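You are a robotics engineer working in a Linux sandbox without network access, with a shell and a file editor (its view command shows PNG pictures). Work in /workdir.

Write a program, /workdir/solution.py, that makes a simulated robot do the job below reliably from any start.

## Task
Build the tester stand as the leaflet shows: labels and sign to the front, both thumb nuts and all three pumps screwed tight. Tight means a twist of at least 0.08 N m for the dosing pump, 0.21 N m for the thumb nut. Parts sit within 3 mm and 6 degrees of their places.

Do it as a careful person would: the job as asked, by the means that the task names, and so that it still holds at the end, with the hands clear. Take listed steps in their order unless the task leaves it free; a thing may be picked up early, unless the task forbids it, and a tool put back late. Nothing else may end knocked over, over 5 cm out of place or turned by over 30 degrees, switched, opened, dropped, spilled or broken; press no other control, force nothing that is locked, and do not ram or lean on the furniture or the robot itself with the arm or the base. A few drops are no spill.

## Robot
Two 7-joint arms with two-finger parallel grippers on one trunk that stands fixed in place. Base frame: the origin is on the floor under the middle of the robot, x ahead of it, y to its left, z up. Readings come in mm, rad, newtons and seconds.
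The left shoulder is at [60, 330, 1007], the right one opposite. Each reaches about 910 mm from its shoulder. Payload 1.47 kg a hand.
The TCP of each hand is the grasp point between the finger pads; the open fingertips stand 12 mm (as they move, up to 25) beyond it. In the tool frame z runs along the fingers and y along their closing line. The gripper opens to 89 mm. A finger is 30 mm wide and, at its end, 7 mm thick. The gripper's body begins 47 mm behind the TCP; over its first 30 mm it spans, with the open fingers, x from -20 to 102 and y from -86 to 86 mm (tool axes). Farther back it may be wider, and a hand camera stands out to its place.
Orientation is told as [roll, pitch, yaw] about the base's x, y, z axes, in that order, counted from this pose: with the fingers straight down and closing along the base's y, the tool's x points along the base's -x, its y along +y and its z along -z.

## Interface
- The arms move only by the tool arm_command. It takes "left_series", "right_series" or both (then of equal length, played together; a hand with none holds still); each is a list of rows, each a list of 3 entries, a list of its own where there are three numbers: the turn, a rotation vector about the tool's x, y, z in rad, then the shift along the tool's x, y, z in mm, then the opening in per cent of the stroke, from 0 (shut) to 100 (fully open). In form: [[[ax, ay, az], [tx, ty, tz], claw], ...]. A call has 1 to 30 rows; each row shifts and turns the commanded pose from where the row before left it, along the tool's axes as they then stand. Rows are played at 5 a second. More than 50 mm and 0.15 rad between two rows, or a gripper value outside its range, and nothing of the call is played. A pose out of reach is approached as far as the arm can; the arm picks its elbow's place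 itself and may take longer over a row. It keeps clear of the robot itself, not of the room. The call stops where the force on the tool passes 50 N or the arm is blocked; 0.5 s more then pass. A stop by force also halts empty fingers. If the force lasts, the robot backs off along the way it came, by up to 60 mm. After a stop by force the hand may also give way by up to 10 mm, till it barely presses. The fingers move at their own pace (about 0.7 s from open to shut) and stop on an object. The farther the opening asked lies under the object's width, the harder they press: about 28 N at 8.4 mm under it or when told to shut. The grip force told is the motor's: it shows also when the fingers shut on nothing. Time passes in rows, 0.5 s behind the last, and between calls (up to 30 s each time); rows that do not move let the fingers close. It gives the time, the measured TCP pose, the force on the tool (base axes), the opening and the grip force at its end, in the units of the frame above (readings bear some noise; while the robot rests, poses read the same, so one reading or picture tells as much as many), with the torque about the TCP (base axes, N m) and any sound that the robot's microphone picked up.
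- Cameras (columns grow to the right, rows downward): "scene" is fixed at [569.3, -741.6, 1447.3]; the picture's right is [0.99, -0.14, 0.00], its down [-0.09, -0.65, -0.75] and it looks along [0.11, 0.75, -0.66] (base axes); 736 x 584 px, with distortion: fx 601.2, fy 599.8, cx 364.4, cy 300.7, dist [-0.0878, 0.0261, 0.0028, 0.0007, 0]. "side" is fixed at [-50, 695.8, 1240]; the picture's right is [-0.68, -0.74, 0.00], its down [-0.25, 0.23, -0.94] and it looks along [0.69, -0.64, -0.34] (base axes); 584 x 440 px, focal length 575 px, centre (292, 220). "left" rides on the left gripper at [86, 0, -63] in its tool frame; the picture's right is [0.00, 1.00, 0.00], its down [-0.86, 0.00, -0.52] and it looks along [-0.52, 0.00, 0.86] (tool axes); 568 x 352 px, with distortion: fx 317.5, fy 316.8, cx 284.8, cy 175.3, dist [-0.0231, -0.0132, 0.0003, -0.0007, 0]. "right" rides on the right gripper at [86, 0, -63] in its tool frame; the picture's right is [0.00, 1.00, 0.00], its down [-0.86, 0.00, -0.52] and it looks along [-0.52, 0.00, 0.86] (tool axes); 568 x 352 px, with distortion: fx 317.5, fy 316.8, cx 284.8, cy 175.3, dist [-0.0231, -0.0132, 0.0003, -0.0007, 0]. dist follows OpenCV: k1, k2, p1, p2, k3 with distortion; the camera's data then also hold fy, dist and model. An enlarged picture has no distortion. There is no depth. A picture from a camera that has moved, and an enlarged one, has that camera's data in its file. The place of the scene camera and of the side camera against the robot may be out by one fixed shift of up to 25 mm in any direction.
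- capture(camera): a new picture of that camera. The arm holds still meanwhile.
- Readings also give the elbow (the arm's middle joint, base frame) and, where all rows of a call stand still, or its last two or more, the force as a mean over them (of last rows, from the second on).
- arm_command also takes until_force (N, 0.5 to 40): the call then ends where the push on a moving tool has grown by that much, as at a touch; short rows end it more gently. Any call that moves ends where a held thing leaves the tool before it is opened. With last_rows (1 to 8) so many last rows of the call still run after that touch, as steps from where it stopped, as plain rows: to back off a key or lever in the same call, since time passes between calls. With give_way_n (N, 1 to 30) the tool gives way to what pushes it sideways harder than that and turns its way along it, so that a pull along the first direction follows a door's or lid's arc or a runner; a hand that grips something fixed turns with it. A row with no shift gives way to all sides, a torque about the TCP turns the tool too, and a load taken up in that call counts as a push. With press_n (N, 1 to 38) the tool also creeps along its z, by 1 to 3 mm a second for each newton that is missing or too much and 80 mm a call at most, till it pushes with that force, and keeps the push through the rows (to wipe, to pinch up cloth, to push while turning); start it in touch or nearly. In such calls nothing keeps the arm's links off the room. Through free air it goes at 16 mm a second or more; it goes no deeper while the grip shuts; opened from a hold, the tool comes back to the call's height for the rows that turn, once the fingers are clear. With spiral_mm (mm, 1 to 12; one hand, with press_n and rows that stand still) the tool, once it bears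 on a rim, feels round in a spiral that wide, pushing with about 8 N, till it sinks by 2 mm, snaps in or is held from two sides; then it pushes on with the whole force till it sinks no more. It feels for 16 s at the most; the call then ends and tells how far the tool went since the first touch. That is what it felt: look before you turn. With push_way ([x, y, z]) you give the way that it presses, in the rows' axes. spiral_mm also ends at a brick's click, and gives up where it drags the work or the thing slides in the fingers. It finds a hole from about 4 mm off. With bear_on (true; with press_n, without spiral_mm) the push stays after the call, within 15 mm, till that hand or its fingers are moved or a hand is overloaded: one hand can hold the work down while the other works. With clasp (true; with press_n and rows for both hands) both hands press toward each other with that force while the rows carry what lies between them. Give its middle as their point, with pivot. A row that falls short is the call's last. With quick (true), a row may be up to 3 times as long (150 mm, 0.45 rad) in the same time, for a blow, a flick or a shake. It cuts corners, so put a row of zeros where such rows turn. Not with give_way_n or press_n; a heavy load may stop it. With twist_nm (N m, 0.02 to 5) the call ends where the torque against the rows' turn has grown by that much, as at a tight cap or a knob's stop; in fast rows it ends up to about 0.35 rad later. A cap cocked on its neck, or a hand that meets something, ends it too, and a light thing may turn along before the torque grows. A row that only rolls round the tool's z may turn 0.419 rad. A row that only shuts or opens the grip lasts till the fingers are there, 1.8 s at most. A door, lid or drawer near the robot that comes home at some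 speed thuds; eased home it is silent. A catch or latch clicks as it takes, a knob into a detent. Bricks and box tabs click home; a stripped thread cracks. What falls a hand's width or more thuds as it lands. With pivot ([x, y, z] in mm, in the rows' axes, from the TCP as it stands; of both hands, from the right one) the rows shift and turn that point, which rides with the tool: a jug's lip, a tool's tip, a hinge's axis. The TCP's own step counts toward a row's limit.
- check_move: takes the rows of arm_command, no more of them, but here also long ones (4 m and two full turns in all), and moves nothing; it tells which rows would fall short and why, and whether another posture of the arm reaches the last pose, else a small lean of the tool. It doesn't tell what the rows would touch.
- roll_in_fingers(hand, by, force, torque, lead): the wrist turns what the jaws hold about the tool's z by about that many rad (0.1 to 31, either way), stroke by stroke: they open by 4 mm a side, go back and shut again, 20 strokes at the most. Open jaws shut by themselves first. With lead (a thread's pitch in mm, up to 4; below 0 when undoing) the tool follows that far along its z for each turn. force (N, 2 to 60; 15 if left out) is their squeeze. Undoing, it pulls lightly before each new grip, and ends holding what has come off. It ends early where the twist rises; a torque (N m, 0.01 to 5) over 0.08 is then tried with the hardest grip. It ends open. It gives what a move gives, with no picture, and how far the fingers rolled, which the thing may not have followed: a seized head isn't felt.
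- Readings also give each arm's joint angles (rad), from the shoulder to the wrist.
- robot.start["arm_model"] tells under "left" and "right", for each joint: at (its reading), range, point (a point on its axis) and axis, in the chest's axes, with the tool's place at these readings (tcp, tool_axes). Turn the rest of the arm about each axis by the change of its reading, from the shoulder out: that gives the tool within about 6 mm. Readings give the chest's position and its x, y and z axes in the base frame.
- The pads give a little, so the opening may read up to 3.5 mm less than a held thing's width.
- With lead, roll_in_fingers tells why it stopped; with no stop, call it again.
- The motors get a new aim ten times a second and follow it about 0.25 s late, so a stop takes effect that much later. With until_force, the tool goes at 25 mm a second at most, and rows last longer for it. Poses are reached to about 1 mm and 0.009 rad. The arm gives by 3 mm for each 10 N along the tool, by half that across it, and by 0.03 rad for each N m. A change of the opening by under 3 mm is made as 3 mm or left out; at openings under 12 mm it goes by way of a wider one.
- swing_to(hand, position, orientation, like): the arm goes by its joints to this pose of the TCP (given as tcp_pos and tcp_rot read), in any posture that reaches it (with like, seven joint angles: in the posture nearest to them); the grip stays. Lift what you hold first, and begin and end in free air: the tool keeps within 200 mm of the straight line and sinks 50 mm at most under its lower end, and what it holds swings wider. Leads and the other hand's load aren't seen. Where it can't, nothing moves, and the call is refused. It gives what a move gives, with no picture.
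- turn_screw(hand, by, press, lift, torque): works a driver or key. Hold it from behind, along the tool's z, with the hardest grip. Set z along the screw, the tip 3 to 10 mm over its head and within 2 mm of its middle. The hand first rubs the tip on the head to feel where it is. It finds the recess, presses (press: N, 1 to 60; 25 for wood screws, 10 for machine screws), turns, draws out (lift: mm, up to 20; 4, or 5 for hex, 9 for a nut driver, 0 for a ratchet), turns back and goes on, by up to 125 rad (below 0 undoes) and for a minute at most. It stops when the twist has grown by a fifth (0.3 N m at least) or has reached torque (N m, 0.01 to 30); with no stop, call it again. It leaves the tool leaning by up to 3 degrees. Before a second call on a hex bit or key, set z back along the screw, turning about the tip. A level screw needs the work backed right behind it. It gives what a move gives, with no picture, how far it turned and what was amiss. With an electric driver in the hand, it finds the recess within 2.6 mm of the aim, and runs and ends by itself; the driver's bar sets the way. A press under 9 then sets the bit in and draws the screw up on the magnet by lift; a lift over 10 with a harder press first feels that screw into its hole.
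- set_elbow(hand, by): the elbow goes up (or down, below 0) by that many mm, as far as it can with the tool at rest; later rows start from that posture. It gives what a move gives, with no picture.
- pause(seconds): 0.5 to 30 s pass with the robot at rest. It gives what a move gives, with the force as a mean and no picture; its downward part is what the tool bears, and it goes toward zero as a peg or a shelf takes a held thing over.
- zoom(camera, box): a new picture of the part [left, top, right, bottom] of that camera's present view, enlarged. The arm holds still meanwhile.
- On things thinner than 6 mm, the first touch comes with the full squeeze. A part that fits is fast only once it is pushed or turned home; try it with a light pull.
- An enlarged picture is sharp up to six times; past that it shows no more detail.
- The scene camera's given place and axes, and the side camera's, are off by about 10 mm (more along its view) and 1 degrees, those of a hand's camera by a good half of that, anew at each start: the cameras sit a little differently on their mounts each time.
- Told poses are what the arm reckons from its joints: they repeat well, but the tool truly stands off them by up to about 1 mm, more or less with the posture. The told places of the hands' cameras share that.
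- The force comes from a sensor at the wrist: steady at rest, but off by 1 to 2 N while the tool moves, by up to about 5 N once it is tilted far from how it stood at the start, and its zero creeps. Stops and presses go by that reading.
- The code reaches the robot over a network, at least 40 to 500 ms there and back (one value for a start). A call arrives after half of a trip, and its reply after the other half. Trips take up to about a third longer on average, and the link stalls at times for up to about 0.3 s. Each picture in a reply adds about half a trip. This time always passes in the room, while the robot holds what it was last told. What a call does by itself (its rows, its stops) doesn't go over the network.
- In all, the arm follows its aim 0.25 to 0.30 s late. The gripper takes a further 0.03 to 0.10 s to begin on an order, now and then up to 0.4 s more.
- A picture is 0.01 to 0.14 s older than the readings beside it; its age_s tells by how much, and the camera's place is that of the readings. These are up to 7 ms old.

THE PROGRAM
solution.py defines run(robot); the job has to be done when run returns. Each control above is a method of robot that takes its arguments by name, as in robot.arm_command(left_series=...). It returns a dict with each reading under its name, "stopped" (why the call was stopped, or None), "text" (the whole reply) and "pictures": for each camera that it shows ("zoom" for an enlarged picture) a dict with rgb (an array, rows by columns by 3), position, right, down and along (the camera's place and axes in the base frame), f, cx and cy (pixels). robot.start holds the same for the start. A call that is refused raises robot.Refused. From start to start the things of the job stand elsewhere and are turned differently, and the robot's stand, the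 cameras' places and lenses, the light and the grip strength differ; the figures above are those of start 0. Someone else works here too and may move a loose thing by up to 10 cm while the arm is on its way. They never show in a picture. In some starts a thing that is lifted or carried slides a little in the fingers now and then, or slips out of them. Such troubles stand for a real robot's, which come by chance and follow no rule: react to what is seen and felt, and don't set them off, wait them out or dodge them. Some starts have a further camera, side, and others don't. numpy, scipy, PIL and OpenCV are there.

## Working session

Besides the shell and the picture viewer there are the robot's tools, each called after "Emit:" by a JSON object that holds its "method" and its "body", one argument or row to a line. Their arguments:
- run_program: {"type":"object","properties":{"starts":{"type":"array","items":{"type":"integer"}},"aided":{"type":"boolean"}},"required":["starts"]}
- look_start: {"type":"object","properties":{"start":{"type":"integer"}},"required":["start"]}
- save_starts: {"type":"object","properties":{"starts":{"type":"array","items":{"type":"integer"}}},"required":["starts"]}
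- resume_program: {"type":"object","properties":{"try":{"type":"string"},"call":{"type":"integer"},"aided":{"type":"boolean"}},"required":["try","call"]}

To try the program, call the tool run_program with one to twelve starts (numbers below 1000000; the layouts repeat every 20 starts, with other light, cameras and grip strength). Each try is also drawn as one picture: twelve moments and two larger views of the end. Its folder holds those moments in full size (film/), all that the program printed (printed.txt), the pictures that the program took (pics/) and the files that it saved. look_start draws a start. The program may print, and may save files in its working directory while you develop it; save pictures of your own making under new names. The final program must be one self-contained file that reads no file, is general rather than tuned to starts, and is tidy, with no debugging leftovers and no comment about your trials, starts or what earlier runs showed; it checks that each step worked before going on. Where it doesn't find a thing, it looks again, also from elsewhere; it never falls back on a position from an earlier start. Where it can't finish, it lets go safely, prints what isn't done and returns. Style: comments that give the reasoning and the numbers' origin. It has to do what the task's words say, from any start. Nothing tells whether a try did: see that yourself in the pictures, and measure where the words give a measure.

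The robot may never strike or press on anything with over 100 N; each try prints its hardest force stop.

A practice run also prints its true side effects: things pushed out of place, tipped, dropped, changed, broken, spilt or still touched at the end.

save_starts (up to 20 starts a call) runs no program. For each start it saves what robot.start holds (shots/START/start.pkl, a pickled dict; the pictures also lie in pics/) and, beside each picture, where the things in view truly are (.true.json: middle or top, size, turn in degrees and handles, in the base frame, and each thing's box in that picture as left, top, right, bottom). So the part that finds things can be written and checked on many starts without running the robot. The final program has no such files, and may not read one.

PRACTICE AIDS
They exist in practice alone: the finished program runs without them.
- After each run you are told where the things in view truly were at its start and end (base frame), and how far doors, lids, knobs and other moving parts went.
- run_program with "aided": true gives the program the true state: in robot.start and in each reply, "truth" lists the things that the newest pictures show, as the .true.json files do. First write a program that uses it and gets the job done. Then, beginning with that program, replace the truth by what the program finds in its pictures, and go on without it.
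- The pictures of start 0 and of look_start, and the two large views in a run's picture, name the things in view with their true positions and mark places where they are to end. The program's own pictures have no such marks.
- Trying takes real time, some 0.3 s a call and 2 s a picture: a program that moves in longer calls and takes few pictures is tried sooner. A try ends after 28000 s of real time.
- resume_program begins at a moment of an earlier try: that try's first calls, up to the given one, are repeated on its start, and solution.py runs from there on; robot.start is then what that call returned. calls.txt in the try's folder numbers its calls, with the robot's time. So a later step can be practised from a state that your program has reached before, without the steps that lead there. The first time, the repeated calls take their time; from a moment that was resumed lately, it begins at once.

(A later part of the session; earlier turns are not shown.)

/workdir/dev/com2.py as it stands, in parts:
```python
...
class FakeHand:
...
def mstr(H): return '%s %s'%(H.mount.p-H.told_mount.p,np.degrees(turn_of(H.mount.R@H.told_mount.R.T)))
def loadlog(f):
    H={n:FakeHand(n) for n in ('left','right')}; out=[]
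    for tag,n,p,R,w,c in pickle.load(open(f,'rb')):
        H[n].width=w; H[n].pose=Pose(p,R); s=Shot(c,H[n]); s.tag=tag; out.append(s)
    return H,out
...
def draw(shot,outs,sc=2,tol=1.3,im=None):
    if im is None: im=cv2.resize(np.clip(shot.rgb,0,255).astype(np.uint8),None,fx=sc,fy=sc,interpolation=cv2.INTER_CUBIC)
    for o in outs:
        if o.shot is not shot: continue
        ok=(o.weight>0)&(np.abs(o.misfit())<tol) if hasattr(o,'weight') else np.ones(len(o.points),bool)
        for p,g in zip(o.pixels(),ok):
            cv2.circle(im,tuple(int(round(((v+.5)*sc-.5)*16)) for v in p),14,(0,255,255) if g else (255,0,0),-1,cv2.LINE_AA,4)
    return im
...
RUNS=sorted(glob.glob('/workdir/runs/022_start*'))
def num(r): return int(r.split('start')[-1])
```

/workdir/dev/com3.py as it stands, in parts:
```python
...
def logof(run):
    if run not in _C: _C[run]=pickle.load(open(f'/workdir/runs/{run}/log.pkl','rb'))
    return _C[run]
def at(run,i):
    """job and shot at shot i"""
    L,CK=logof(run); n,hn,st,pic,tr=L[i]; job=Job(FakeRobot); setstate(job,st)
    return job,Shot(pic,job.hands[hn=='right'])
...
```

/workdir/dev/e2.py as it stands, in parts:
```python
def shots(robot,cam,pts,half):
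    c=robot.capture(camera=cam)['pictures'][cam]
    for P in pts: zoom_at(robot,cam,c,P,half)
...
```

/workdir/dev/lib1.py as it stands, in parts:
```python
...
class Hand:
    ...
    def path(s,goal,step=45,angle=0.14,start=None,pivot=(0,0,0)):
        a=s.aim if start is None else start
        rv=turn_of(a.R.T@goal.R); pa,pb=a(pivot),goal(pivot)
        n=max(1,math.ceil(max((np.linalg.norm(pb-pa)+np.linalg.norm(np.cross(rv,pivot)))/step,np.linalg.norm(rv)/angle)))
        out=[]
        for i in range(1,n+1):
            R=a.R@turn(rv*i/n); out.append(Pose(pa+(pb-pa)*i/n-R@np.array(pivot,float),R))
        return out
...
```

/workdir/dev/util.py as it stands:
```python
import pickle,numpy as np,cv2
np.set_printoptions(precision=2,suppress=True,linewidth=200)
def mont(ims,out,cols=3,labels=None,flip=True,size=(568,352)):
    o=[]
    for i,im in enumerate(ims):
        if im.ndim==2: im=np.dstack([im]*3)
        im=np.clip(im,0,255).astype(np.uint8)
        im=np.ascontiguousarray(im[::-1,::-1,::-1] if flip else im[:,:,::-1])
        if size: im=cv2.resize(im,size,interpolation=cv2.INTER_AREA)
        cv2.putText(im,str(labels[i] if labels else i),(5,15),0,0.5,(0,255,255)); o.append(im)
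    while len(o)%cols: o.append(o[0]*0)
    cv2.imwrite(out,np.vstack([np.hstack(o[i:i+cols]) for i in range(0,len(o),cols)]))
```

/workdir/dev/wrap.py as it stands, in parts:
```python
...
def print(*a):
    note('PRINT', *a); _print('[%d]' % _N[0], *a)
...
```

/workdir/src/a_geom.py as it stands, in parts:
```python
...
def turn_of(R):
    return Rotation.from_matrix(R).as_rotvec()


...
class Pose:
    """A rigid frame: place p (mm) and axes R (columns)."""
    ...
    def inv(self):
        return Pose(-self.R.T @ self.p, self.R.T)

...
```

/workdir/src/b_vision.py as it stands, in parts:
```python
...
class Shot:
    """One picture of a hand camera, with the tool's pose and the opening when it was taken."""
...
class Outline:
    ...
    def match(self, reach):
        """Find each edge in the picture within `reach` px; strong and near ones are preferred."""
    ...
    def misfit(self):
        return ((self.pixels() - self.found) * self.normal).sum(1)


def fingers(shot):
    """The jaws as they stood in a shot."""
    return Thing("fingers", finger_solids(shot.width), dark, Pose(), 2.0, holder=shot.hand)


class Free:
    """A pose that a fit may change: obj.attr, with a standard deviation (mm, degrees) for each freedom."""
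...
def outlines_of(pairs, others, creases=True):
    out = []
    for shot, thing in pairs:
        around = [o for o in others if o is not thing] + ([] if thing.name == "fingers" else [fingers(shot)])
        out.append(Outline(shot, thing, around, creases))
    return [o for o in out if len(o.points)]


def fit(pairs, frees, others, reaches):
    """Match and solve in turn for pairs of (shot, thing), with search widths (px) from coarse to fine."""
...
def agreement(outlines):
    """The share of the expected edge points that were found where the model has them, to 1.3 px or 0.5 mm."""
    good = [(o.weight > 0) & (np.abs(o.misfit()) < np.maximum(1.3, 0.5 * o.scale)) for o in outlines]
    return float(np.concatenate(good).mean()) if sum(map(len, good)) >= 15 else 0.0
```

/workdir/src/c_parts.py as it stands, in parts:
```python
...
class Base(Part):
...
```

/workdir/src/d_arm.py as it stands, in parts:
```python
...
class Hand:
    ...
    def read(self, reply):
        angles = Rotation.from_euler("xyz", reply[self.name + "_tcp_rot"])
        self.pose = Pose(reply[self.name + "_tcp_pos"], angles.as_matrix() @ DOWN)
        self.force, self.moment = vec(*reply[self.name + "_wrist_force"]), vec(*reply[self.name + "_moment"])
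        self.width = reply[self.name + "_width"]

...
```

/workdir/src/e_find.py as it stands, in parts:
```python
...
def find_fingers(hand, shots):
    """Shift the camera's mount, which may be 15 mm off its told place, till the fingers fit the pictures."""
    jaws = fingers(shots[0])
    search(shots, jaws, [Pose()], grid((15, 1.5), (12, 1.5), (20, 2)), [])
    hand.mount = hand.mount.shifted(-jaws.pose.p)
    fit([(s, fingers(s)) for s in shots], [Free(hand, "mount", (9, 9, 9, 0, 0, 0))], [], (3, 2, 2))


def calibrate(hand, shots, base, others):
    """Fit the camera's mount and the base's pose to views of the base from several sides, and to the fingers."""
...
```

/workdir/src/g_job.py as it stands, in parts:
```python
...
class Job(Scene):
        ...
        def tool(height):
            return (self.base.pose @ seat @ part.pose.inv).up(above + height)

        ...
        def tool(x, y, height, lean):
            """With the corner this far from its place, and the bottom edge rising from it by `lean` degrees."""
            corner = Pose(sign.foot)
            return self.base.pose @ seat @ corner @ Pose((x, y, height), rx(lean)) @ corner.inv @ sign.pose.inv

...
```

```bash
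cd /workdir && cut -c1-150 runs/026_start0/trace.txt | sed -n '/^128 t/,/^166 t/p'; cut -c1-150 runs/026_start42/trace.txt | sed -n '/^133 t/,/^142 t/p'
```

```text
128 t=227.4 arm_ l n=14  (479.4, 400.4, 1021.7; yaw 179.9, tilt 0.1) F[ 0.1 -0.2  0.2] M[0.04 0.01 0.01] w=60.8
129 t=229.5 arm_ r n=7  (586.6, -297.3, 838.1; yaw 180.0, tilt 0.2) F[-0.1 -0.7 -0.1] M[ 0.1  -0.01  0.03] w=88.8
130 t=0.0 capt r shot 27
   # refine ('thumb nut', (584.5, -296.8, 738.8; yaw -0.0, tilt 0.0)) 0.95 cpu 0.0 
131 t=230.9 arm_ r n=1  (587.1, -297.0, 837.8; yaw 180.0, tilt 0.2) F[ 0.1 -0.5 -0.3] M[0.06 0.03 0.04] w=38.9
132 t=232.0 arm_ r n=2  (583.9, -296.4, 823.2; yaw -179.9, tilt 0.2) F[-0.3 -0.5 -0.4] M[ 0.07 -0.05  0.03] w=38.9
133 t=235.7 arm_ r n=15 {'until_force': 4.0} (584.1, -296.6, 768.5; yaw 180.0, tilt 0.2) F[-0.2 -0.2 -0.1] M[ 0.02 -0.02  0.03] w=38.9
134 t=236.7 arm_ r n=1  (584.1, -296.5, 768.6; yaw 180.0, tilt 0.2) F[-0.3 -0.2 -0.1] M[ 0.02 -0.03  0.02] w=14.9
   # PRINT trouble: the fingers shut to 14.9 mm on the thumb nut
135 t=237.9 arm_ r n=1  (584.1, -296.5, 768.6; yaw 180.0, tilt 0.2) F[-0.4 -0.2 -0.1] M[ 0.03 -0.05  0.03] w=38.9
136 t=239.8 arm_ r n=6  (584.3, -297.0, 839.3; yaw 180.0, tilt 0.3) F[-0.1 -0.1 -0.4] M[ 0.01 -0.01  0.03] w=38.9
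137 t=245.2 arm_ r n=24  (461.8, -332.1, 986.1; yaw 14.8, tilt 3.9) F[-0.3 -0.6 -0.5] M[ 0.09 -0.04  0.02] w=88.3
138 t=0.0 capt r shot 28
139 t=252.1 arm_ r n=30  (582.1, -235.2, 978.4; yaw -122.0, tilt 5.4) F[-0.4  0.1 -0.4] M[-0.02 -0.05  0.03] w=88.3
140 t=253.6 arm_ r n=4  (594.8, -225.2, 977.0; yaw -99.5, tilt 6.0) F[-0.3 -0.5 -0.3] M[ 0.07 -0.03  0.02] w=88.3
141 t=0.0 capt r shot 29
   # refine ('thumb nut', (512.5, -291.9, 738.8; yaw -0.0, tilt 0.0)) 0.83 cpu 0.0 
   # find ('thumb nut', (512.5, -291.9, 738.8; yaw -0.0, tilt 0.0)) True cpu 0.1 
142 t=257.0 arm_ r n=12  (512.3, -292.2, 838.8; yaw 179.6, tilt 0.2) F[-0.1 -0.4 -0.5] M[0.05 0.   0.01] w=88.3
143 t=0.0 capt r shot 30
   # refine ('thumb nut', (511.6, -290.9, 738.8; yaw -0.0, tilt 0.0)) 0.97 cpu 0.0 
144 t=258.4 arm_ r n=1  (512.5, -292.1, 839.0; yaw 179.7, tilt 0.2) F[ 0.  -0.3 -0.3] M[0.04 0.01 0.02] w=38.9
145 t=259.5 arm_ r n=2  (510.9, -290.7, 822.3; yaw -179.8, tilt 0.1) F[-0.5 -0.4 -0.6] M[ 0.04 -0.04  0.03] w=38.9
146 t=263.1 arm_ r n=15 {'until_force': 4.0} (512.8, -290.5, 768.7; yaw 179.7, tilt 0.4) F[-0.2 -0.2 -0.6] M[ 0.02 -0.02  0.04] w=38.9
147 t=264.2 arm_ r n=1  (512.6, -290.4, 767.4; yaw 179.7, tilt 0.4) F[-0.2 -0.1 -0.4] M[ 0.02 -0.01  0.03] w=27.5
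148 t=265.8 arm_ r n=5  (511.5, -291.2, 798.5; yaw -179.8, tilt 0.6) F[-0.1 -0.3 -1. ] M[0.05 0.   0.02] w=27.5
149 t=268.7 arm_ r n=11  (710.4, -126.1, 920.2; yaw -179.9, tilt 0.3) F[-0.3 -0.2 -0.9] M[ 0.02 -0.03  0.03] w=27.5
150 t=0.0 capt r shot 31
   # align 0.68 cpu 0.1 (699.2, 0.2, 738.8; yaw 0.1, tilt 0.0)
   # refine ('thumb nut', (-2.1, -0.1, 29.4; yaw 180.0, tilt 0.0)) 0.7 cpu 0.0 
   # refine ('thumb nut', (-3.8, -0.0, 29.8; yaw 180.0, tilt 5.1)) 0.91 cpu 0.0 
   # sight ('thumb nut', (-3.8, -0.0, 29.8; yaw 180.0, tilt 5.1)) 0.91 cpu 0.1 
151 t=270.4 arm_ r n=3  (710.4, -125.8, 903.4; yaw -179.9, tilt 5.3) F[ 0.  -0.1 -0.9] M[0.01 0.03 0.02] w=27.5
152 t=271.5 arm_ r n=2  (710.6, -125.7, 901.8; yaw -179.9, tilt 5.2) F[ 0.  -0.3 -0.7] M[0.03 0.02 0.03] w=27.5
153 t=273.2 arm_ r n=8 {'until_force': 4.0} (710.5, -126.0, 890.4; yaw -179.9, tilt 5.2) F[-0.5 -0.2  0. ] M[0.04 0.02 0.02] w=27.5 STOP stopped in ro
154 t=274.2 arm_ r n=2  (710.6, -126.2, 892.1; yaw -179.9, tilt 5.2) F[-0.1 -0.2 -0.7] M[0.03 0.01 0.01] w=27.5
155 t=275.4 arm_ r n=10 {'until_force': 4.0} (710.7, -126.3, 890.2; yaw -179.9, tilt 5.2) F[ 0.2 -0.2  0.1] M[0.02 0.02 0.01] w=27.5 STOP stopped in r
   # short thumb nut 12.9
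   # PRINT trouble: the thumb nut stopped 12.9 mm above its seat
156 t=276.9 arm_ r n=4  (710.4, -125.8, 922.1; yaw -179.9, tilt 4.7) F[ 0.  -0.6 -0.7] M[0.08 0.01 0.03] w=27.5
157 t=278.0 arm_ r n=2  (710.9, -125.9, 919.3; yaw -179.9, tilt 5.2) F[-0.2 -0.3 -0.9] M[ 0.04 -0.01  0.03] w=27.5
158 t=0.0 capt r shot 32
   # align 0.64 cpu 0.1 (699.0, 0.6, 738.8; yaw 0.3, tilt 0.0)
   # refine ('thumb nut', (-4.0, -0.1, 29.8; yaw 180.0, tilt 5.1)) 0.94 cpu 0.0 
   # refine ('thumb nut', (-5.5, -0.1, 30.3; yaw 180.0, tilt 9.3)) 0.89 cpu 0.0 
   # sight ('thumb nut', (-4.0, -0.1, 29.8; yaw 180.0, tilt 5.1)) 0.94 cpu 0.1 
159 t=279.7 arm_ r n=3  (710.8, -124.8, 902.1; yaw -179.9, tilt 5.2) F[ 0.1 -0.5 -0.9] M[0.07 0.01 0.03] w=27.5
160 t=280.7 arm_ r n=2  (710.9, -126.3, 902.2; yaw -179.5, tilt 5.3) F[ 0.  -0.3 -0.9] M[0.04 0.02 0.02] w=27.5
161 t=281.8 arm_ r n=2  (711.4, -125.1, 903.0; yaw -179.4, tilt 4.7) F[ 0.2  0.  -0.9] M[0.   0.05 0.02] w=27.5
162 t=282.8 arm_ r n=2  (711.1, -125.5, 902.2; yaw -179.9, tilt 5.2) F[ 0.  -0.1 -0.6] M[0.01 0.03 0.01] w=27.5
163 t=284.4 arm_ r n=8 {'until_force': 4.0} (711.1, -125.6, 890.1; yaw -179.9, tilt 5.1) F[-0.4 -0.4  0.1] M[0.03 0.05 0.04] w=27.5 STOP stopped in ro
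164 t=285.4 arm_ r n=2  (711.1, -125.4, 892.0; yaw -179.9, tilt 5.2) F[-0.2 -0.2 -1.1] M[ 0.02 -0.02  0.03] w=27.5
165 t=286.9 arm_ r n=10 {'until_force': 4.0} (711.0, -125.7, 889.7; yaw -179.9, tilt 5.2) F[-0.2 -0.5 -0.3] M[0.04 0.02 0.03] w=27.5 STOP stopped in r
   # short thumb nut 12.4
   # PRINT trouble: the thumb nut stopped 12.4 mm above its seat
166 t=288.3 arm_ r n=4  (710.8, -125.3, 922.3; yaw -179.9, tilt 5.2) F[-0.2 -0.2 -0.7] M[ 0.02 -0.01  0.02] w=27.5
133 t=259.9 arm_ r n=11  (711.4, -124.5, 921.4; yaw -179.7, tilt 0.1) F[-0.1 -0.3  0. ] M[ 0.06 -0.03 -0.01] w=26.6
134 t=0.0 capt r shot 29
   # align 0.55 cpu 0.1 (701.3, 0.2, 740.9; yaw -0.3, tilt 0.0)
   # refine ('thumb nut', (-0.1, -0.0, 29.4; yaw 180.0, tilt 0.0)) 1.0 cpu 0.0 
   # refine ('thumb nut', (-3.7, 0.1, 31.8; yaw 180.0, tilt 4.7)) 0.96 cpu 0.0 
   # sight ('thumb nut', (-0.1, -0.0, 29.4; yaw 180.0, tilt 0.0)) 1.0 cpu 0.1 
135 t=261.8 arm_ r n=3  (710.2, -126.6, 903.6; yaw 179.8, tilt 0.0) F[ 0.1 -0.8 -0.2] M[0.11 0.03 0.  ] w=26.6
136 t=262.9 arm_ r n=2  (710.3, -125.5, 903.0; yaw 179.8, tilt 0.0) F[ 0.3 -0.5 -0.4] M[0.07 0.06 0.  ] w=26.6
137 t=264.0 arm_ r n=2  (711.4, -126.6, 903.7; yaw 179.3, tilt 0.0) F[ 0.1 -0.6 -0.6] M[0.08 0.03 0.  ] w=26.6
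138 t=265.1 arm_ r n=2  (710.1, -125.8, 904.7; yaw 179.8, tilt 0.0) F[ 0.3 -0.5 -0.7] M[0.08 0.05 0.  ] w=26.6
139 t=267.4 arm_ r n=9 {'until_force': 4.0} (710.6, -126.6, 881.9; yaw 179.8, tilt 0.0) F[ 0.4 -1.2  0.7] M[0.07 0.01 0.  ] w=25.9 STOP stopped in row
140 t=268.6 arm_ r n=2  (710.5, -126.2, 882.3; yaw 179.8, tilt 0.0) F[ 0.4 -2.8 -1. ] M[ 0.03 -0.05  0.  ] w=25.9
141 t=270.1 arm_ r n=5 {'until_force': 4.0} (710.6, -126.1, 881.9; yaw 179.8, tilt 0.0) F[ 0.  -1.6  0.6] M[ 0.06  0.05 -0.01] w=25.9 STOP stopped in 
   # short thumb nut 3.1
   # PRINT trouble: the thumb nut stopped 3.1 mm above its seat
142 t=271.6 arm_ r n=4  (710.8, -125.2, 914.1; yaw 179.5, tilt 0.3) F[-0.2 -0.4 -0.5] M[ 0.05 -0.03  0.  ] w=25.9
```

```bash
cd /workdir && cat > /tmp/a.py <<'E'
exec(open('dev/com3.py').read())
run='026_start41'
j,_=at(run,10); h=j.hands[1]; ims=[]
for i in (1,6,7,8):
    _,s=at(run,i); s.hand=h
    o=outlines_of([(s,j.base),(s,fingers(s))],[]); [x.match(2) for x in o]; print([round(agreement([x]),2) for x in o])
    ims.append(draw(s,o,sc=2))
mont(ims,'pics/m.png',cols=2,flip=False,size=(900,558))
E
python3 /tmp/a.py
```

```text
[0.53, 0.69]
[0.96, 0.79]
[0.91, 0.67]
[0.89, 0.79]
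```

View /workdir/pics/m.png

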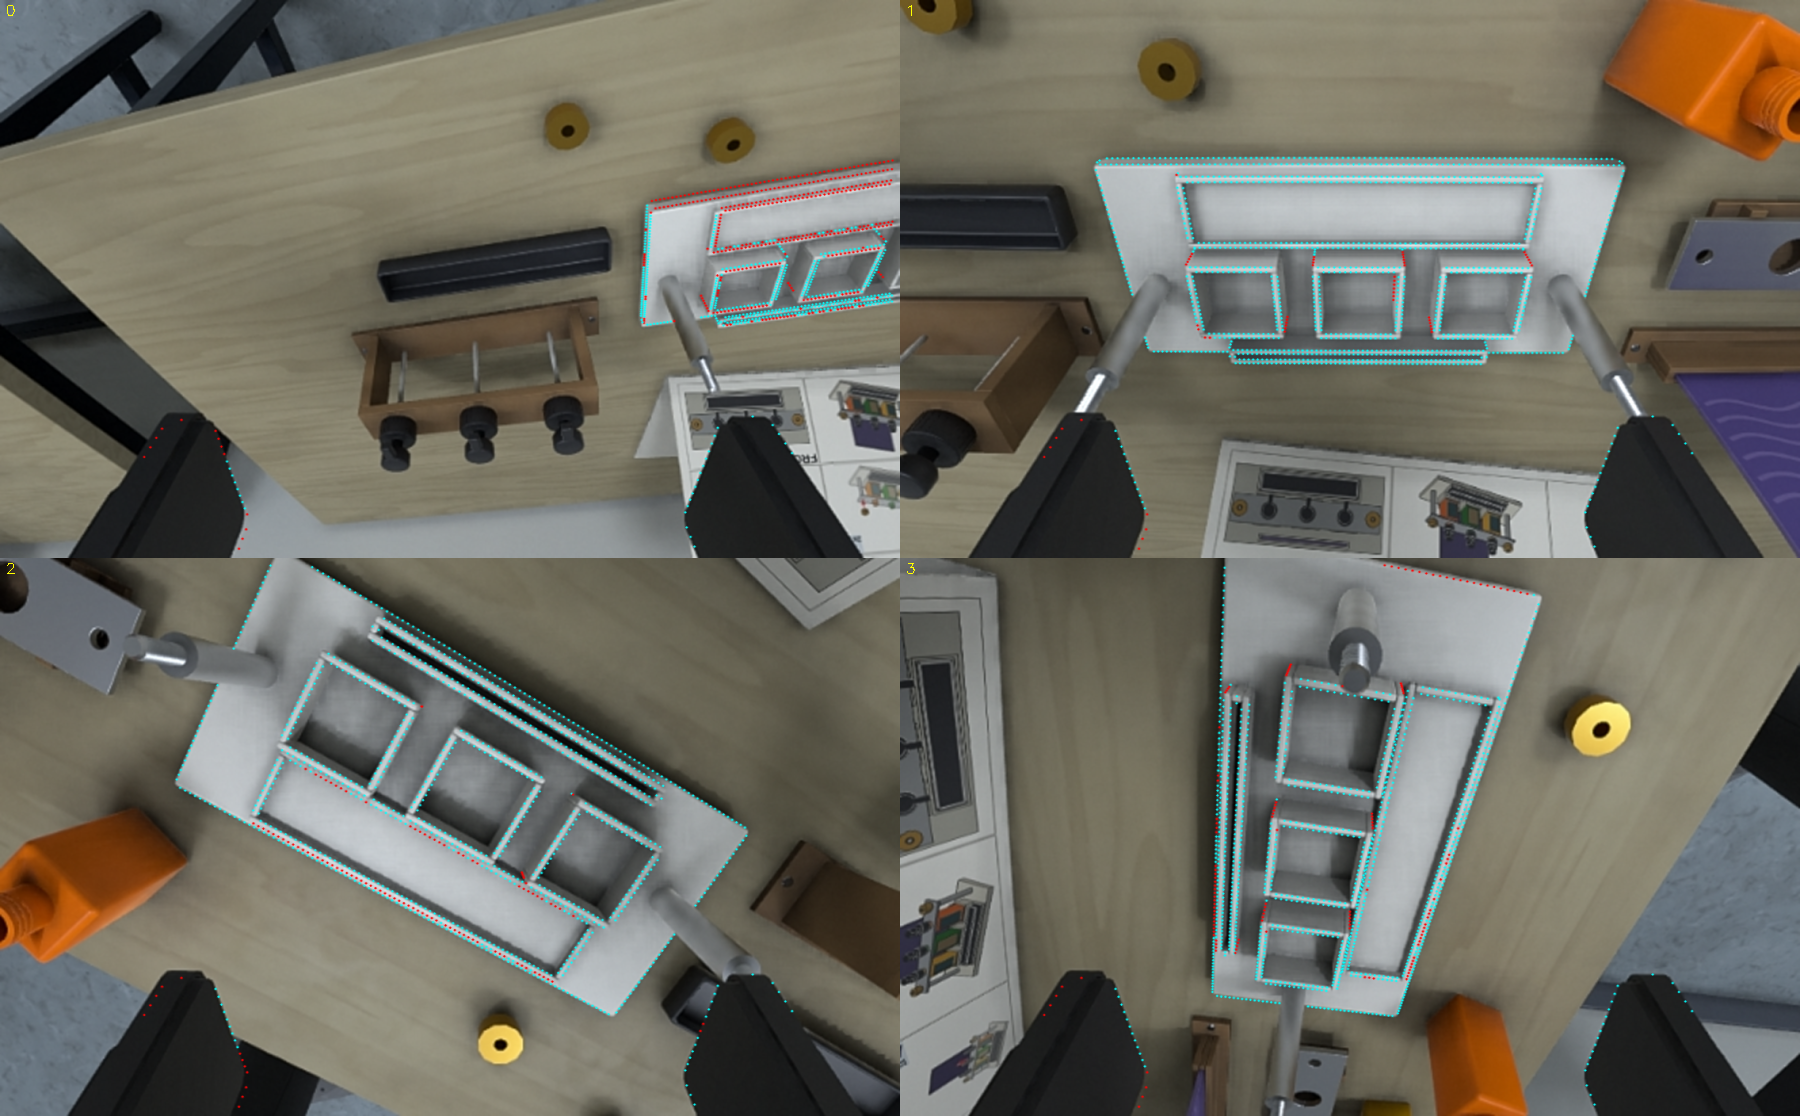

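```bash
cd /workdir && cat > dev/cal.py <<'E'
exec(open('/workdir/dev/com3.py').read())
def dataset():
    """(name, hand, side shots, base views)"""
    for r in RUNS:
        H,S=loadlog(r+'/log.pkl')
        for h in H.values():
            ss=[s for s in S if s.hand is h]; yield num(r),h,[ss[0],ss[4]],ss[1:4]
    for r in sorted(glob.glob('/workdir/runs/026_*')):
        L,CK=logof(os.path.basename(r)); H={n:FakeHand(n) for n in ('left','right')}; S=[]
        for n,hn,st,pic,tr in L[:10]:
            p,R,w=st['hands'][hn=='right'][:3]; H[hn].pose=Pose(p,R); H[hn].width=w; S.append(Shot(pic,H[hn]))
        for h in H.values():
            ss=[s for s in S if s.hand is h]; yield num(r),h,[ss[0],ss[4]],ss[1:4]
import os
E
cat > /tmp/a.py <<'E'
exec(open('dev/cal.py').read())
rows=[]
for k,h,side,views in dataset():
    find_fingers(h,[side[0],views[0]]); m0=mstr(h); b=Base(); b.pose=Pose([700,0,740])
    a=calibrate(h,views,b,[]); 
    def fa():
        o=outlines_of([(s,fingers(s)) for s in views],[]); [x.match(2) for x in o]; return agreement(o)
    r=[*(b.pose.p-[700,0,740]),b.pose.yaw,fa()]; m1=mstr(h)
    T=[s.tool for s in views]
    fr=[Free(h,'mount',(5,5,5,1,1,1)),Free(b,'pose',(9,9,9,0,0,3))]+[Free(s,'tool',(.5,.5,.5,.1,.1,.1)) for s in views]
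    fit([(s,t) for s in views for t in (b,fingers(s))],fr,[],(3,2,1.5,1.5))
    r+=[*(b.pose.p-[700,0,740]),b.pose.yaw,fa()]; rows.append(r)
    print(k,h.name[0],np.array(r),mstr(h))
rows=np.array(rows); print(rows.mean(0),rows.std(0))
E
time python3 /tmp/a.py
```

```text
21 l [-0.59 -1.13  1.05 -0.18  0.94 -0.69 -1.13  1.04 -0.11  0.94] [-0.45 -3.79 -1.13] [ 0.08 -0.14  0.23]
21 r [-0.28 -0.44 -0.21 -0.14  0.9  -0.39 -0.34 -0.24 -0.07  0.9 ] [-10.22  -6.31   1.27] [ 0.31 -0.02  0.21]
26 l [-0.36  0.82 -1.39  0.2   0.93 -0.46  0.42 -1.22 -0.01  0.94] [-4.34 -0.9   7.76] [-0.02 -0.22 -0.42]
26 r [-0.37  0.2  -0.49 -0.13  0.92 -0.45  0.21 -0.53 -0.09  0.92] [ -0.74  -4.64 -11.38] [-0.16 -0.08  0.26]
30 l [-0.69 -0.15  0.01 -0.21  0.93 -0.6  -0.42 -0.   -0.06  0.93] [ 1.81  0.52 -8.31] [ 0.37  0.01 -0.29]
30 r [-0.73 -1.34 -0.36 -0.06  0.91 -0.61 -1.03 -0.43 -0.03  0.91] [-5.82  1.78  6.78] [-0.28 -0.38 -0.08]
31 l [-0.71 -0.36 -0.84 -0.16  0.95 -0.56 -0.44 -0.64 -0.03  0.95] [-0.46  3.43 -4.55] [ 0.09 -0.02  0.65]
31 r [-0.24 -0.15 -0.3  -0.02  0.95 -0.33 -0.27  0.15 -0.09  0.95] [-0.12  0.66 -7.42] [-0.51 -0.    0.04]
32 l [-0.51 -0.44 -0.15  0.03  0.94 -0.55 -0.57 -0.19 -0.03  0.94] [  2.05   3.16 -11.95] [0.19 0.55 0.24]
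32 r [-0.71 -0.76 -1.09 -0.04  0.96 -0.84 -0.63 -1.01 -0.06  0.96] [ -0.09  -3.04 -12.99] [-0.21  0.24 -0.39]
33 l [-0.72 -0.12 -1.26  0.01  0.94 -0.62 -0.14 -0.98  0.1   0.94] [-5.96  2.38  0.02] [-0.62 -0.47  0.16]
33 r [-0.01 -0.2  -0.5   0.29  0.94 -0.13 -0.18 -0.21  0.06  0.95] [ 3.44  3.46 -7.88] [-0.2  -0.1   0.11]
34 l [ 0.07 -0.61 -0.79 -0.24  0.92  0.01 -0.67 -0.66 -0.1   0.92] [-2.56 -4.5  -3.74] [-0.34 -0.32  0.14]
34 r [-0.59  0.31 -0.59  0.06  0.93 -0.75  0.02 -0.22  0.09  0.93] [  3.15  -6.44 -12.18] [-0.42  0.37 -0.08]
35 l [-0.16 -0.74 -0.28 -0.38  0.91 -0.25 -0.84 -0.09 -0.07  0.96] [-7.27 -2.38  9.87] [ 0.34  0.3  -0.24]
35 r [ 0.05 -0.01 -0.05  0.07  0.95 -0.12 -0.09  0.12  0.03  0.95] [-3.63 -1.38  2.57] [ 0.12 -0.38  0.4 ]
36 l [-0.18  0.29 -0.51  0.14  0.93 -0.24  0.06 -0.38  0.04  0.93] [  3.87  -1.45 -14.76] [-0.3   0.01  0.15]
36 r [-0.36 -0.44 -0.34  0.28  0.97 -0.32 -0.54 -0.13  0.05  0.98] [-9.25  5.25 -0.52] [-0.    0.46  0.19]
37 l [-0.58  0.27 -1.1  -0.19  0.94 -0.59  0.11 -1.06  0.01  0.95] [4.52 0.51 1.52] [-0.27  0.01 -0.12]
37 r [-0.81  0.94  0.03  0.24  0.89 -0.8   0.89  0.14  0.18  0.89] [ 0.64 -1.47 10.08] [ 0.06  0.02 -0.58]
38 l [ 0.46  0.83  0.61  0.15  0.96  0.35  0.55  0.5  -0.03  0.96] [-3.89 -1.78  5.39] [ 0.2  0.4 -0.3]
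38 r [-0.16 -1.43 -0.37  0.04  0.9  -0.19 -1.25 -0.31 -0.04  0.9 ] [3.33 1.82 3.  ] [ 0.35 -0.14  0.16]
39 l [-0.16 -0.31  0.04  0.17  0.95 -0.36 -0.44  0.02  0.08  0.95] [ 1.36  1.98 -5.24] [ 0.14 -0.11 -0.2 ]
39 r [ 0.18 -0.69 -0.35  0.09  0.94  0.02 -0.69 -0.14 -0.13  0.93] [ 3.59 -0.71 -5.47] [ 0.85  0.63 -0.34]
0 l [-0.42  0.32 -0.58  0.09  0.97 -0.5   0.07 -0.53  0.07  0.97] [-4.27  4.24  0.03] [-0.1   0.6   0.25]
0 r [-0.59 -0.17 -1.2   0.35  0.95 -0.68 -0.03 -0.97  0.13  0.96] [-0.35  2.42 -7.01] [ 0.35 -0.11 -0.26]
41 l [-0.23 -0.89 -0.22 -0.    0.95 -0.42 -0.74 -0.06 -0.07  0.95] [ 1.11 -1.98  8.41] [-0.27 -0.05 -0.17]
41 r [-2.88 -0.33 -3.5  -0.48  0.75 -2.82  0.09 -3.43  0.23  0.93] [-7.24 -1.7  11.24] [ 0.57 -0.01  0.08]
42 l [-0.15 -0.47 -0.63 -0.05  0.96 -0.33 -0.62 -0.25  0.01  0.96] [-0.28  3.27 -7.83] [-0.19  0.46 -0.48]
42 r [ 1.67 -0.04  0.9   0.21  0.9   1.22 -0.39  1.75 -0.03  0.91] [ 0.09 -6.4   5.38] [-0.21  0.22 -0.04]
44 l [ 0.27 -0.09 -0.52 -0.09  0.91  0.11 -0.31 -0.23  0.16  0.93] [ 7.45  2.02 -7.32] [ 0.33 -0.34 -0.13]
44 r [-0.46 -1.74 -0.99 -0.13  0.96 -0.27 -1.18 -1.21  0.03  0.96] [ 3.14 -2.27 -0.31] [-0.04  0.18 -0.18]
[-0.34 -0.28 -0.5  -0.    0.93 -0.41 -0.33 -0.36  0.01  0.94] [0.65 0.62 0.77 0.19 0.04 0.58 0.49 0.82 0.09 0.02]
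real	0m52.060s
user	1m3.468s
sys	0m0.821s
```

```bash
cd /workdir && cat > /tmp/a.py <<'E'
exec(open('dev/cal.py').read())
for run in ('026_start41','026_start42'):
    L,CK=logof(run)
    for i,(n,hn,st,pic,tr) in enumerate(L[:13]):
        if hn!='right': continue
        p,R,w=st['hands'][1][:3]; cam=Pose(pic['position'],np.array([pic['right'],pic['down'],pic['along']]).T); m=Pose(p,R).inv@cam
        print(i,m.p,np.degrees(turn_of(m.R)),pic.get('age_s'),pic['f'],pic['cx'],pic['cy'],w)
for k,h,side,views in dataset():
    if (k,h.name) not in ((41,'right'),(42,'right'),(44,'right')): continue
    find_fingers(h,[side[0],views[0]]); print(k,mstr(h)); b=Base(); b.pose=Pose([700,0,740])
    a=calibrate(h,views,b,[]); print(a,mstr(h),b.pose)
    fr=[Free(h,'mount',(5,5,5,1,1,1)),Free(b,'pose',(9,9,9,0,0,3))]+[Free(s,'tool',(2,2,2,.4,.4,.4)) for s in views]
    fit([(s,t) for s in views for t in (b,fingers(s))],fr,[],(3,2,1.5,1.5)); print(mstr(h),b.pose)
    for f in fr[2:]: print(f.values*np.r_[2,2,2,.4,.4,.4])
E
time python3 /tmp/a.py; sed -n 17,25p runs/026_start41/trace.txt | cut -c1-160; sed -n 16,24p runs/026_start41/calls.txt | cut -c1-300
```

```text
1 [ 85.98   0.38 -61.94] [-24.48 -24.42  87.59] 0.041 317.5 284.8 175.3 88.8
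6 [ 85.71  -0.22 -61.48] [-24.39 -24.44  87.62] 0.02 317.5 284.8 175.3 88.8
7 [ 86.58   0.03 -62.01] [-24.36 -24.35  87.57] 0.044 317.5 284.8 175.3 88.8
8 [ 85.94  -1.03 -61.51] [-24.39 -24.43  87.55] 0.039 317.5 284.8 175.3 88.8
9 [ 86.76   0.71 -62.07] [-24.43 -24.35  87.69] 0.029 317.5 284.8 175.3 88.8
12 [ 86.53   0.77 -61.94] [-24.34 -24.37  87.59] 0.02 317.5 284.8 175.3 88.8
1 [ 86.33  -0.49 -61.71] [-24.44 -24.47  87.48] 0.125 317.5 284.8 175.3 88.8
6 [ 85.79  -0.53 -61.7 ] [-24.31 -24.46  87.58] 0.11 317.5 284.8 175.3 88.8
7 [ 86.02   0.76 -62.13] [-24.51 -24.39  87.5 ] 0.11 317.5 284.8 175.3 88.8
8 [ 86.99  -0.54 -61.89] [-24.39 -24.34  87.58] 0.114 317.5 284.8 175.3 88.8
9 [ 85.36   0.85 -61.65] [-24.37 -24.54  87.6 ] 0.132 317.5 284.8 175.3 88.8
41 [-7.07 -2.71 11.32] [0. 0. 0.]
0.9297235023041475 [-6.49 -1.25 11.26] [ 0.29 -0.01  0.74] (697.1, -0.3, 736.5; yaw -0.5, tilt 0.0)
[-7.28 -1.73 11.31] [ 0.6  -0.06  0.03] (697.6, 0.5, 736.8; yaw 0.2, tilt 0.0)
[-1.23 -0.12 -0.63  0.28 -0.25 -0.08]
[ 0.66  0.12  0.75  0.16 -0.22 -0.03]
[ 0.55 -0.03 -0.13  0.12 -0.1   0.05]
42 [ 0.3  -5.99  5.67] [0. 0. 0.]
0.873109243697479 [-0.23 -6.66  5.2 ] [-0.15  0.43 -0.28] (701.7, -0.0, 740.9; yaw 0.2, tilt 0.0)
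[ 0.14 -6.4   5.47] [-0.21  0.16 -0.05] (700.5, -0.7, 741.7; yaw -0.0, tilt 0.0)
[-0.57 -0.26 -0.33 -0.23  0.24 -0.06]
[ 0.79  0.31  0.31 -0.17  0.34  0.05]
[-0.17 -0.02 -0.02 -0.07  0.34  0.  ]
44 [ 3.29 -1.89 -0.03] [0. 0. 0.]
0.9005190311418685 [ 3.36 -2.2  -0.23] [-0.13  0.11 -0.05] (699.5, -1.7, 739.0; yaw -0.1, tilt 0.0)
[ 3.15 -2.13 -0.21] [ 0.02  0.12 -0.15] (699.6, -1.1, 738.8; yaw 0.0, tilt 0.0)
[-0.77  0.68  0.64  0.15 -0.04 -0.03]
[ 0.63 -0.01 -0.27  0.1   0.12  0.02]
[ 0.14 -0.7  -0.36 -0.07  0.09  0.03]
13 t=26.2 arm_ l n=27  (649.6, 231.7, 1025.9; yaw 100.1, tilt 5.9) F[ 0.1 -0.3  0.2] M[0.04 0.02 0.  ] w=88.8
14 t=0.0 capt l shot 5
15 t=29.6 arm_ l n=12  (480.3, 400.3, 1021.4; yaw -179.9, tilt 0.1) F[ 0.3 -0.3 -0.1] M[0.05 0.05 0.01] w=88.8
16 t=32.2 arm_ r n=9  (613.0, 0.7, 962.8; yaw 0.2, tilt 2.3) F[0.  0.2 0.2] M[-0.01 -0.02  0.  ] w=88.8
17 t=0.0 capt r shot 6
18 t=37.6 arm_ r n=22  (688.2, -2.5, 948.9; yaw -150.2, tilt 16.9) F[0.  0.2 0.3] M[-0.02 -0.01  0.01] w=88.8
19 t=0.0 capt r shot 7
20 t=41.8 arm_ r n=16  (697.7, -82.3, 939.5; yaw 100.0, tilt 2.2) F[ 0.3  0.1 -0.3] M[-0.02  0.03  0.01] w=88.8
21 t=0.0 capt r shot 8
16 32.2 s arm_command
17 32.3 s capture
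18 37.6 s arm_command
19 37.8 s capture
20 41.8 s arm_command
21 41.9 s capture
22 49.1 s arm_command
23 49.3 s capture
24 52.5 s arm_command
real	0m6.100s
user	0m6.889s
sys	0m0.308s
```

```bash
cd /workdir && sed -i 's/s.tag=tag; out.append(s)/s.tag=tag; s.pic=c; out.append(s)/' dev/com2.py && sed -i 's/S.append(Shot(pic,H\[hn\]))/S.append(Shot(pic,H[hn])); S[-1].pic=pic/' dev/cal.py && cat > /tmp/a.py <<'E'
exec(open('dev/cal.py').read())
def told(s): return Pose(s.pic['position'],Rotation.from_matrix(np.array([s.pic['right'],s.pic['down'],s.pic['along']]).T).as_matrix())
rows=[]; D=[]
for k,h,side,views in dataset():
    ms=[s.tool.inv@told(s) for s in side+views]
    nominal=Pose(h.told_mount.p,h.told_mount.R)
    w=np.array([told(s).p-(s.tool@nominal).p for s in side+views]); wr=np.array([np.degrees(turn_of(told(s).R@(s.tool@nominal).R.T)) for s in side+views])
    D.append(np.r_[w.mean(0),w.std(0),wr.std(0)])
    if k in (41,42): print(k,h.name,np.c_[w,wr])
    find_fingers(h,[side[0],views[0]]); m0=h.mount; r=[]
    for mode in (0,1):
        h.mount=m0; b=Base(); b.pose=Pose([700,0,740])
        if mode:
            for s in views: s.tool=told(s)@nominal.inv
        a=calibrate(h,views,b,[]); r+=[*(b.pose.p-[700,0,740]),a]
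    rows.append(r); print(k,h.name[0],np.array(r),D[-1][:3])
rows=np.array(rows); print(rows.mean(0),rows.std(0)); D=np.array(D); print(D.mean(0),D.std(0))
E
time python3 /tmp/a.py
```

```text
21 l [-0.59 -1.13  1.05  0.88 -1.03 -1.26  1.29  0.89] [ 0.31 -0.45  0.37]
21 r [-0.28 -0.44 -0.21  0.86 -1.3  -0.31 -0.61  0.86] [-0.51  0.22 -0.34]
26 l [-0.36  0.82 -1.39  0.89 -1.03  1.65 -0.83  0.88] [-0.29  0.61  0.39]
26 r [-0.37  0.2  -0.49  0.94  0.1  -0.49 -1.37  0.94] [ 0.42 -0.64 -0.48]
30 l [-0.69 -0.15  0.01  0.91 -0.62 -0.41  0.6   0.91] [-0.54  0.17  0.59]
30 r [-0.73 -1.34 -0.36  0.88  0.21 -1.35 -0.66  0.89] [ 0.39 -0.09 -0.15]
31 l [-0.71 -0.36 -0.84  0.89 -1.34 -0.8  -0.21  0.9 ] [-0.67 -0.46  0.57]
31 r [-0.24 -0.15 -0.3   0.93 -0.08  0.33 -0.55  0.94] [ 0.32  0.49 -0.64]
32 l [-0.51 -0.44 -0.15  0.91 -0.97 -0.38  0.14  0.91] [-0.45 -0.42  0.54]
32 r [-0.71 -0.76 -1.09  0.87 -0.52  0.28 -1.36  0.87] [ 0.34  0.53 -0.28]
33 l [-0.72 -0.12 -1.26  0.88 -1.11  0.88 -0.65  0.88] [-0.4   0.74  0.5 ]
33 r [-0.01 -0.2  -0.5   0.92  0.41 -0.68 -0.59  0.92] [ 0.4  -0.46 -0.64]
34 l [ 0.07 -0.61 -0.79  0.91 -0.49 -0.76 -0.39  0.9 ] [-0.66 -0.38  0.32]
34 r [-0.59  0.31 -0.59  0.9  -0.08  0.78 -1.14  0.92] [ 0.53  0.55 -0.99]
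35 l [-0.16 -0.74 -0.28  0.88 -1.47 -0.39 -0.13  0.88] [-0.76  0.36  0.22]
35 r [ 0.05 -0.01 -0.05  0.87  0.52  0.2  -0.8   0.86] [ 0.59  0.07 -0.72]
36 l [-0.18  0.29 -0.51  0.94  0.19  0.92 -0.61  0.93] [ 0.56  0.5  -0.  ]
36 r [-0.36 -0.44 -0.34  0.92 -0.98 -0.87 -0.63  0.93] [-0.39 -0.48 -0.42]
37 l [-0.58  0.27 -1.1   0.92 -0.57 -0.33 -1.14  0.93] [-0.13 -0.72  0.37]
37 r [-0.81  0.94  0.03  0.91 -0.65  1.76 -1.01  0.91] [-0.32  0.83 -0.73]
38 l [0.46 0.83 0.61 0.9  0.31 1.98 0.57 0.9 ] [0.15 0.67 0.33]
38 r [-0.16 -1.43 -0.37  0.9  -0.57 -1.49 -0.91  0.91] [-0.26 -0.66 -0.44]
39 l [-0.16 -0.31  0.04  0.89 -0.14 -0.63  0.14  0.88] [-0.19 -0.65  0.25]
39 r [ 0.18 -0.69 -0.35  0.9  -0.13  0.46 -0.87  0.89] [-0.42  0.59 -0.59]
0 l [-0.42  0.32 -0.58  0.88  0.25  0.7  -0.36  0.88] [0.59 0.28 0.41]
0 r [-0.59 -0.17 -1.2   0.91 -0.87 -0.5  -1.58  0.91] [-0.43 -0.72 -0.48]
41 left [[-0.65 -0.22  0.4  -0.   -0.05 -0.03]
 [-0.18 -0.18  0.27  0.07  0.01  0.02]
 [-0.55 -0.02  0.03  0.04  0.06 -0.02]
 [-0.61  0.27  0.33  0.06 -0.03  0.08]
 [-0.73 -0.37  0.18 -0.02 -0.05 -0.03]]
41 l [-0.23 -0.89 -0.22  0.89 -0.9  -0.59 -0.05  0.9 ] [-0.54 -0.11  0.24]
41 right [[ 0.39  0.3  -0.4   0.03 -0.06 -0.  ]
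 [ 0.8   0.46 -0.27  0.01 -0.08 -0.1 ]
 [ 0.53 -0.22 -0.9  -0.02 -0.   -0.05]
 [ 0.43  0.21 -0.27  0.03 -0.06  0.02]
 [ 0.96  0.47 -0.88  0.02 -0.03  0.02]]
41 r [-2.88 -0.33 -3.5   0.93 -2.25 -0.26 -3.98  0.94] [ 0.62  0.24 -0.54]
42 left [[-0.23  0.83  0.81 -0.14  0.07 -0.03]
 [-0.23  0.64  0.73 -0.14 -0.05  0.07]
 [-0.49  1.53 -1.28 -0.1   0.04  0.06]
 [-0.15  0.92  0.51 -0.1   0.01 -0.04]
 [-0.18  0.55  0.23 -0.07  0.05 -0.01]]
42 l [-0.15 -0.47 -0.63  0.9  -0.87  0.21 -0.17  0.92] [-0.26  0.89  0.2 ]
42 right [[-0.07 -0.48 -0.7  -0.07 -0.05  0.07]
 [ 0.71 -0.89 -0.83 -0.04  0.11 -0.05]
 [ 0.43 -0.54 -0.69 -0.09  0.02 -0.03]
 [ 0.3  -0.7  -0.31 -0.1   0.01  0.07]
 [ 0.66 -0.67 -0.53 -0.05  0.02  0.01]]
42 r [ 1.67 -0.04  0.9   0.87  1.94 -1.26  0.33  0.87] [ 0.41 -0.66 -0.61]
44 l [ 0.27 -0.09 -0.52  0.91 -0.17 -1.07 -0.14  0.92] [-0.   -0.79  0.43]
44 r [-0.46 -1.74 -0.99  0.9  -0.92 -0.34 -1.47  0.94] [-0.53  0.84 -0.29]
[-0.34 -0.28 -0.5   0.9  -0.47 -0.13 -0.6   0.9 ] [0.65 0.62 0.77 0.02 0.76 0.89 0.88 0.02]
[-0.07  0.03 -0.08  0.19  0.22  0.25  0.03  0.04  0.05] [0.45 0.55 0.47 0.07 0.1  0.13 0.01 0.01 0.02]
real	1m20.166s
user	1m19.459s
sys	0m0.948s
```

```bash
cd /workdir && cat > /tmp/a.py <<'E'
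exec(open('dev/cal.py').read())
class Lens:
    def __init__(s,shots,sp): s.shots=shots; s.sp=np.array(sp,float); s.axes=np.arange(4); s.values=np.zeros(4); s.f=shots[0].focal.copy(); s.c=shots[0].centre.copy(); s.d=shots[0].dist.copy()
    def set(s,v):
        s.values=v; d=v*s.sp
        for x in s.shots: x.focal=s.f*(1+d[0]/100); x.centre=s.c+d[1:3]; x.dist=s.d+np.r_[d[3],0,0,0,0]
def rms(os):
    e=np.concatenate([o.misfit()[o.weight>.5] for o in os]); e=e[abs(e)<1.5]; return e.std()
rows=[]
for k,h,side,views in dataset():
    find_fingers(h,[side[0],views[0]]); b=Base(); b.pose=Pose([700,0,740])
    a=calibrate(h,views,b,[]); r=[*(b.pose.p-[700,0,740])]
    al=views+side[:1]; pairs=[(s,t) for s in al for t in (b,fingers(s))]
    mk=lambda: [Free(h,'mount',(5,5,5,1,1,1)),Free(b,'pose',(9,9,9,0,0,3))]+[Free(s,'tool',(.5,.5,.5,.1,.1,.1)) for s in al]
    T=[s.tool for s in al]
    o=fit(pairs,mk(),[],(4,3,2,1.5,1.5)); r+=[*(b.pose.p-[700,0,740]),rms(o)]
    for s,t in zip(al,T): s.tool=t
    L=Lens(al,(2,4,4,.02)); o=fit(pairs,mk()+[L],[],(4,3,2,1.5,1.5)); r+=[*(b.pose.p-[700,0,740]),rms(o),*(L.values*L.sp*[1,1,1,100])]
    rows.append(r); print(k,h.name[0],np.array(r),views[0].pic['f'],views[0].pic['dist'][0])
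rows=np.array(rows); print(rows.mean(0),rows.std(0))
E
time python3 /tmp/a.py
```

```text
21 l [-0.59 -1.13  1.05 -0.78 -1.09  0.95  0.39 -0.72 -1.13  0.63  0.39  0.   -0.25  1.28  0.25] 317.5 -0.0231
21 r [-0.28 -0.44 -0.21 -0.43 -0.45 -0.24  0.37 -0.4  -0.43 -0.2   0.37 -0.17  0.19  0.31  0.67] 317.5 -0.0231
26 l [-0.36  0.82 -1.39 -0.35  0.36 -1.3   0.3  -0.58  0.54 -0.35  0.3  -0.47 -0.43 -1.25  0.  ] 317.5 -0.0231
26 r [-0.37  0.2  -0.49 -0.44  0.15 -0.53  0.29 -0.48  0.13 -0.22  0.29 -0.32 -0.07  0.42  0.27] 317.5 -0.0231
30 l [-0.69 -0.15  0.01 -0.52 -0.52 -0.05  0.3  -0.59 -0.46  0.1   0.3  -0.08 -0.95 -0.21  0.08] 317.5 -0.0231
30 r [-0.73 -1.34 -0.36 -0.69 -1.09 -0.46  0.34 -0.72 -1.1  -0.14  0.34 -0.27 -0.21  0.05  0.3 ] 317.5 -0.0231
31 l [-0.71 -0.36 -0.84 -0.51 -0.52 -0.65  0.31 -0.55 -0.49 -0.49  0.31 -0.16 -0.61  0.16  0.24] 317.5 -0.0231
31 r [-0.24 -0.15 -0.3  -0.36 -0.31  0.1   0.28 -0.37 -0.31  0.15  0.28 -0.2   0.14  0.84  0.25] 317.5 -0.0231
32 l [-0.51 -0.44 -0.15 -0.47 -0.7  -0.22  0.28 -0.54 -0.64 -0.02  0.29 -0.12 -0.79 -0.23  0.1 ] 317.5 -0.0231
32 r [-0.71 -0.76 -1.09 -0.92 -0.7  -0.98  0.4  -0.82 -0.62 -1.28  0.39  0.01 -0.66  0.81  0.48] 317.5 -0.0231
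33 l [-0.72 -0.12 -1.26 -0.54 -0.24 -1.04  0.34 -0.68 -0.14 -0.47  0.34 -0.28 -0.94 -0.91  0.16] 317.5 -0.0231
33 r [-0.01 -0.2  -0.5  -0.21 -0.23 -0.21  0.32 -0.2  -0.23 -0.09  0.32 -0.13  0.05 -0.03  0.33] 317.5 -0.0231
34 l [ 0.07 -0.61 -0.79  0.02 -0.73 -0.75  0.31 -0.03 -0.69 -0.66  0.31 -0.03 -0.99 -0.39  0.15] 317.5 -0.0231
34 r [-0.59  0.31 -0.59 -0.76  0.06 -0.14  0.3  -0.6   0.19 -0.72  0.29  0.1  -0.12  1.49  0.36] 317.5 -0.0231
35 l [-0.16 -0.74 -0.28 -0.24 -0.85 -0.16  0.33 -0.32 -0.78  0.17  0.33 -0.29 -0.62  0.25  0.28] 317.5 -0.0231
35 r [ 0.05 -0.01 -0.05 -0.21 -0.2   0.14  0.4  -0.1  -0.11 -0.28  0.4   0.   -0.37  1.39  0.47] 317.5 -0.0231
36 l [-0.18  0.29 -0.51 -0.18  0.01 -0.42  0.29 -0.28  0.09 -0.05  0.29 -0.24 -0.52 -0.08  0.07] 317.5 -0.0231
36 r [-0.36 -0.44 -0.34 -0.41 -0.57 -0.11  0.27 -0.32 -0.49 -0.32  0.27  0.02 -0.46  0.51  0.2 ] 317.5 -0.0231
37 l [-0.58  0.27 -1.1  -0.57  0.02 -1.17  0.31 -0.71  0.14 -0.57  0.31 -0.26 -0.78 -1.05  0.09] 317.5 -0.0231
37 r [-0.81  0.94  0.03 -0.88  0.83  0.12  0.34 -0.78  0.9  -0.07  0.34 -0.05 -0.46  1.    0.33] 317.5 -0.0231
38 l [ 0.46  0.83  0.61  0.31  0.57  0.39  0.33  0.25  0.62  0.61  0.33 -0.17 -0.39  0.04  0.11] 317.5 -0.0231
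38 r [-0.16 -1.43 -0.37 -0.25 -1.3  -0.34  0.37 -0.23 -1.29 -0.29  0.37 -0.19 -0.54  1.    0.19] 317.5 -0.0231
39 l [-0.16 -0.31  0.04 -0.32 -0.49 -0.06  0.35 -0.32 -0.49 -0.27  0.34 -0.01 -0.82  0.9   0.15] 317.5 -0.0231
39 r [ 0.18 -0.69 -0.35 -0.04 -0.77 -0.12  0.38  0.09 -0.67 -0.64  0.38  0.04 -0.1   1.76  0.49] 317.5 -0.0231
0 l [-0.42  0.32 -0.58 -0.47  0.05 -0.61  0.37 -0.52  0.09 -0.42  0.37 -0.17 -0.35  0.29  0.11] 317.5 -0.0231
0 r [-0.59 -0.17 -1.2  -0.75 -0.1  -0.97  0.36 -0.69 -0.05 -1.    0.35 -0.12 -0.65  0.61  0.28] 317.5 -0.0231
41 l [-0.23 -0.89 -0.22 -0.43 -0.73 -0.14  0.33 -0.46 -0.7  -0.05  0.32 -0.05 -0.77 -0.18  0.18] 317.5 -0.0231
41 r [-2.88 -0.33 -3.5  -2.8   0.08 -3.57  0.3  -3.13 -0.17 -1.87  0.31 -0.81 -0.21 -1.97  0.03] 317.5 -0.0231
42 l [-0.15 -0.47 -0.63 -0.32 -0.61 -0.38  0.3  -0.44 -0.51  0.04  0.3  -0.24 -0.74 -0.39  0.07] 317.5 -0.0231
42 r [ 1.67 -0.04  0.9   1.12 -0.44  1.77  0.32  1.37 -0.26  0.59  0.32  0.39  0.39  2.57  0.42] 317.5 -0.0231
44 l [ 0.27 -0.09 -0.52  0.17 -0.35 -0.31  0.3   0.03 -0.23  0.26  0.3  -0.36 -0.78 -0.52  0.18] 317.5 -0.0231
44 r [-0.46 -1.74 -0.99 -0.27 -1.11 -1.2   0.3  -0.35 -1.16 -0.64  0.3  -0.4  -0.46 -0.    0.18] 317.5 -0.0231
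[-0.34 -0.28 -0.5  -0.42 -0.37 -0.4   0.33 -0.44 -0.33 -0.27  0.33 -0.16 -0.45  0.26  0.23] [0.65 0.62 0.77 0.57 0.49 0.83 0.04 0.63 0.51 0.51 0.04 0.2  0.35 0.91 0.15]
real	1m31.081s
user	2m6.108s
sys	0m1.155s
```

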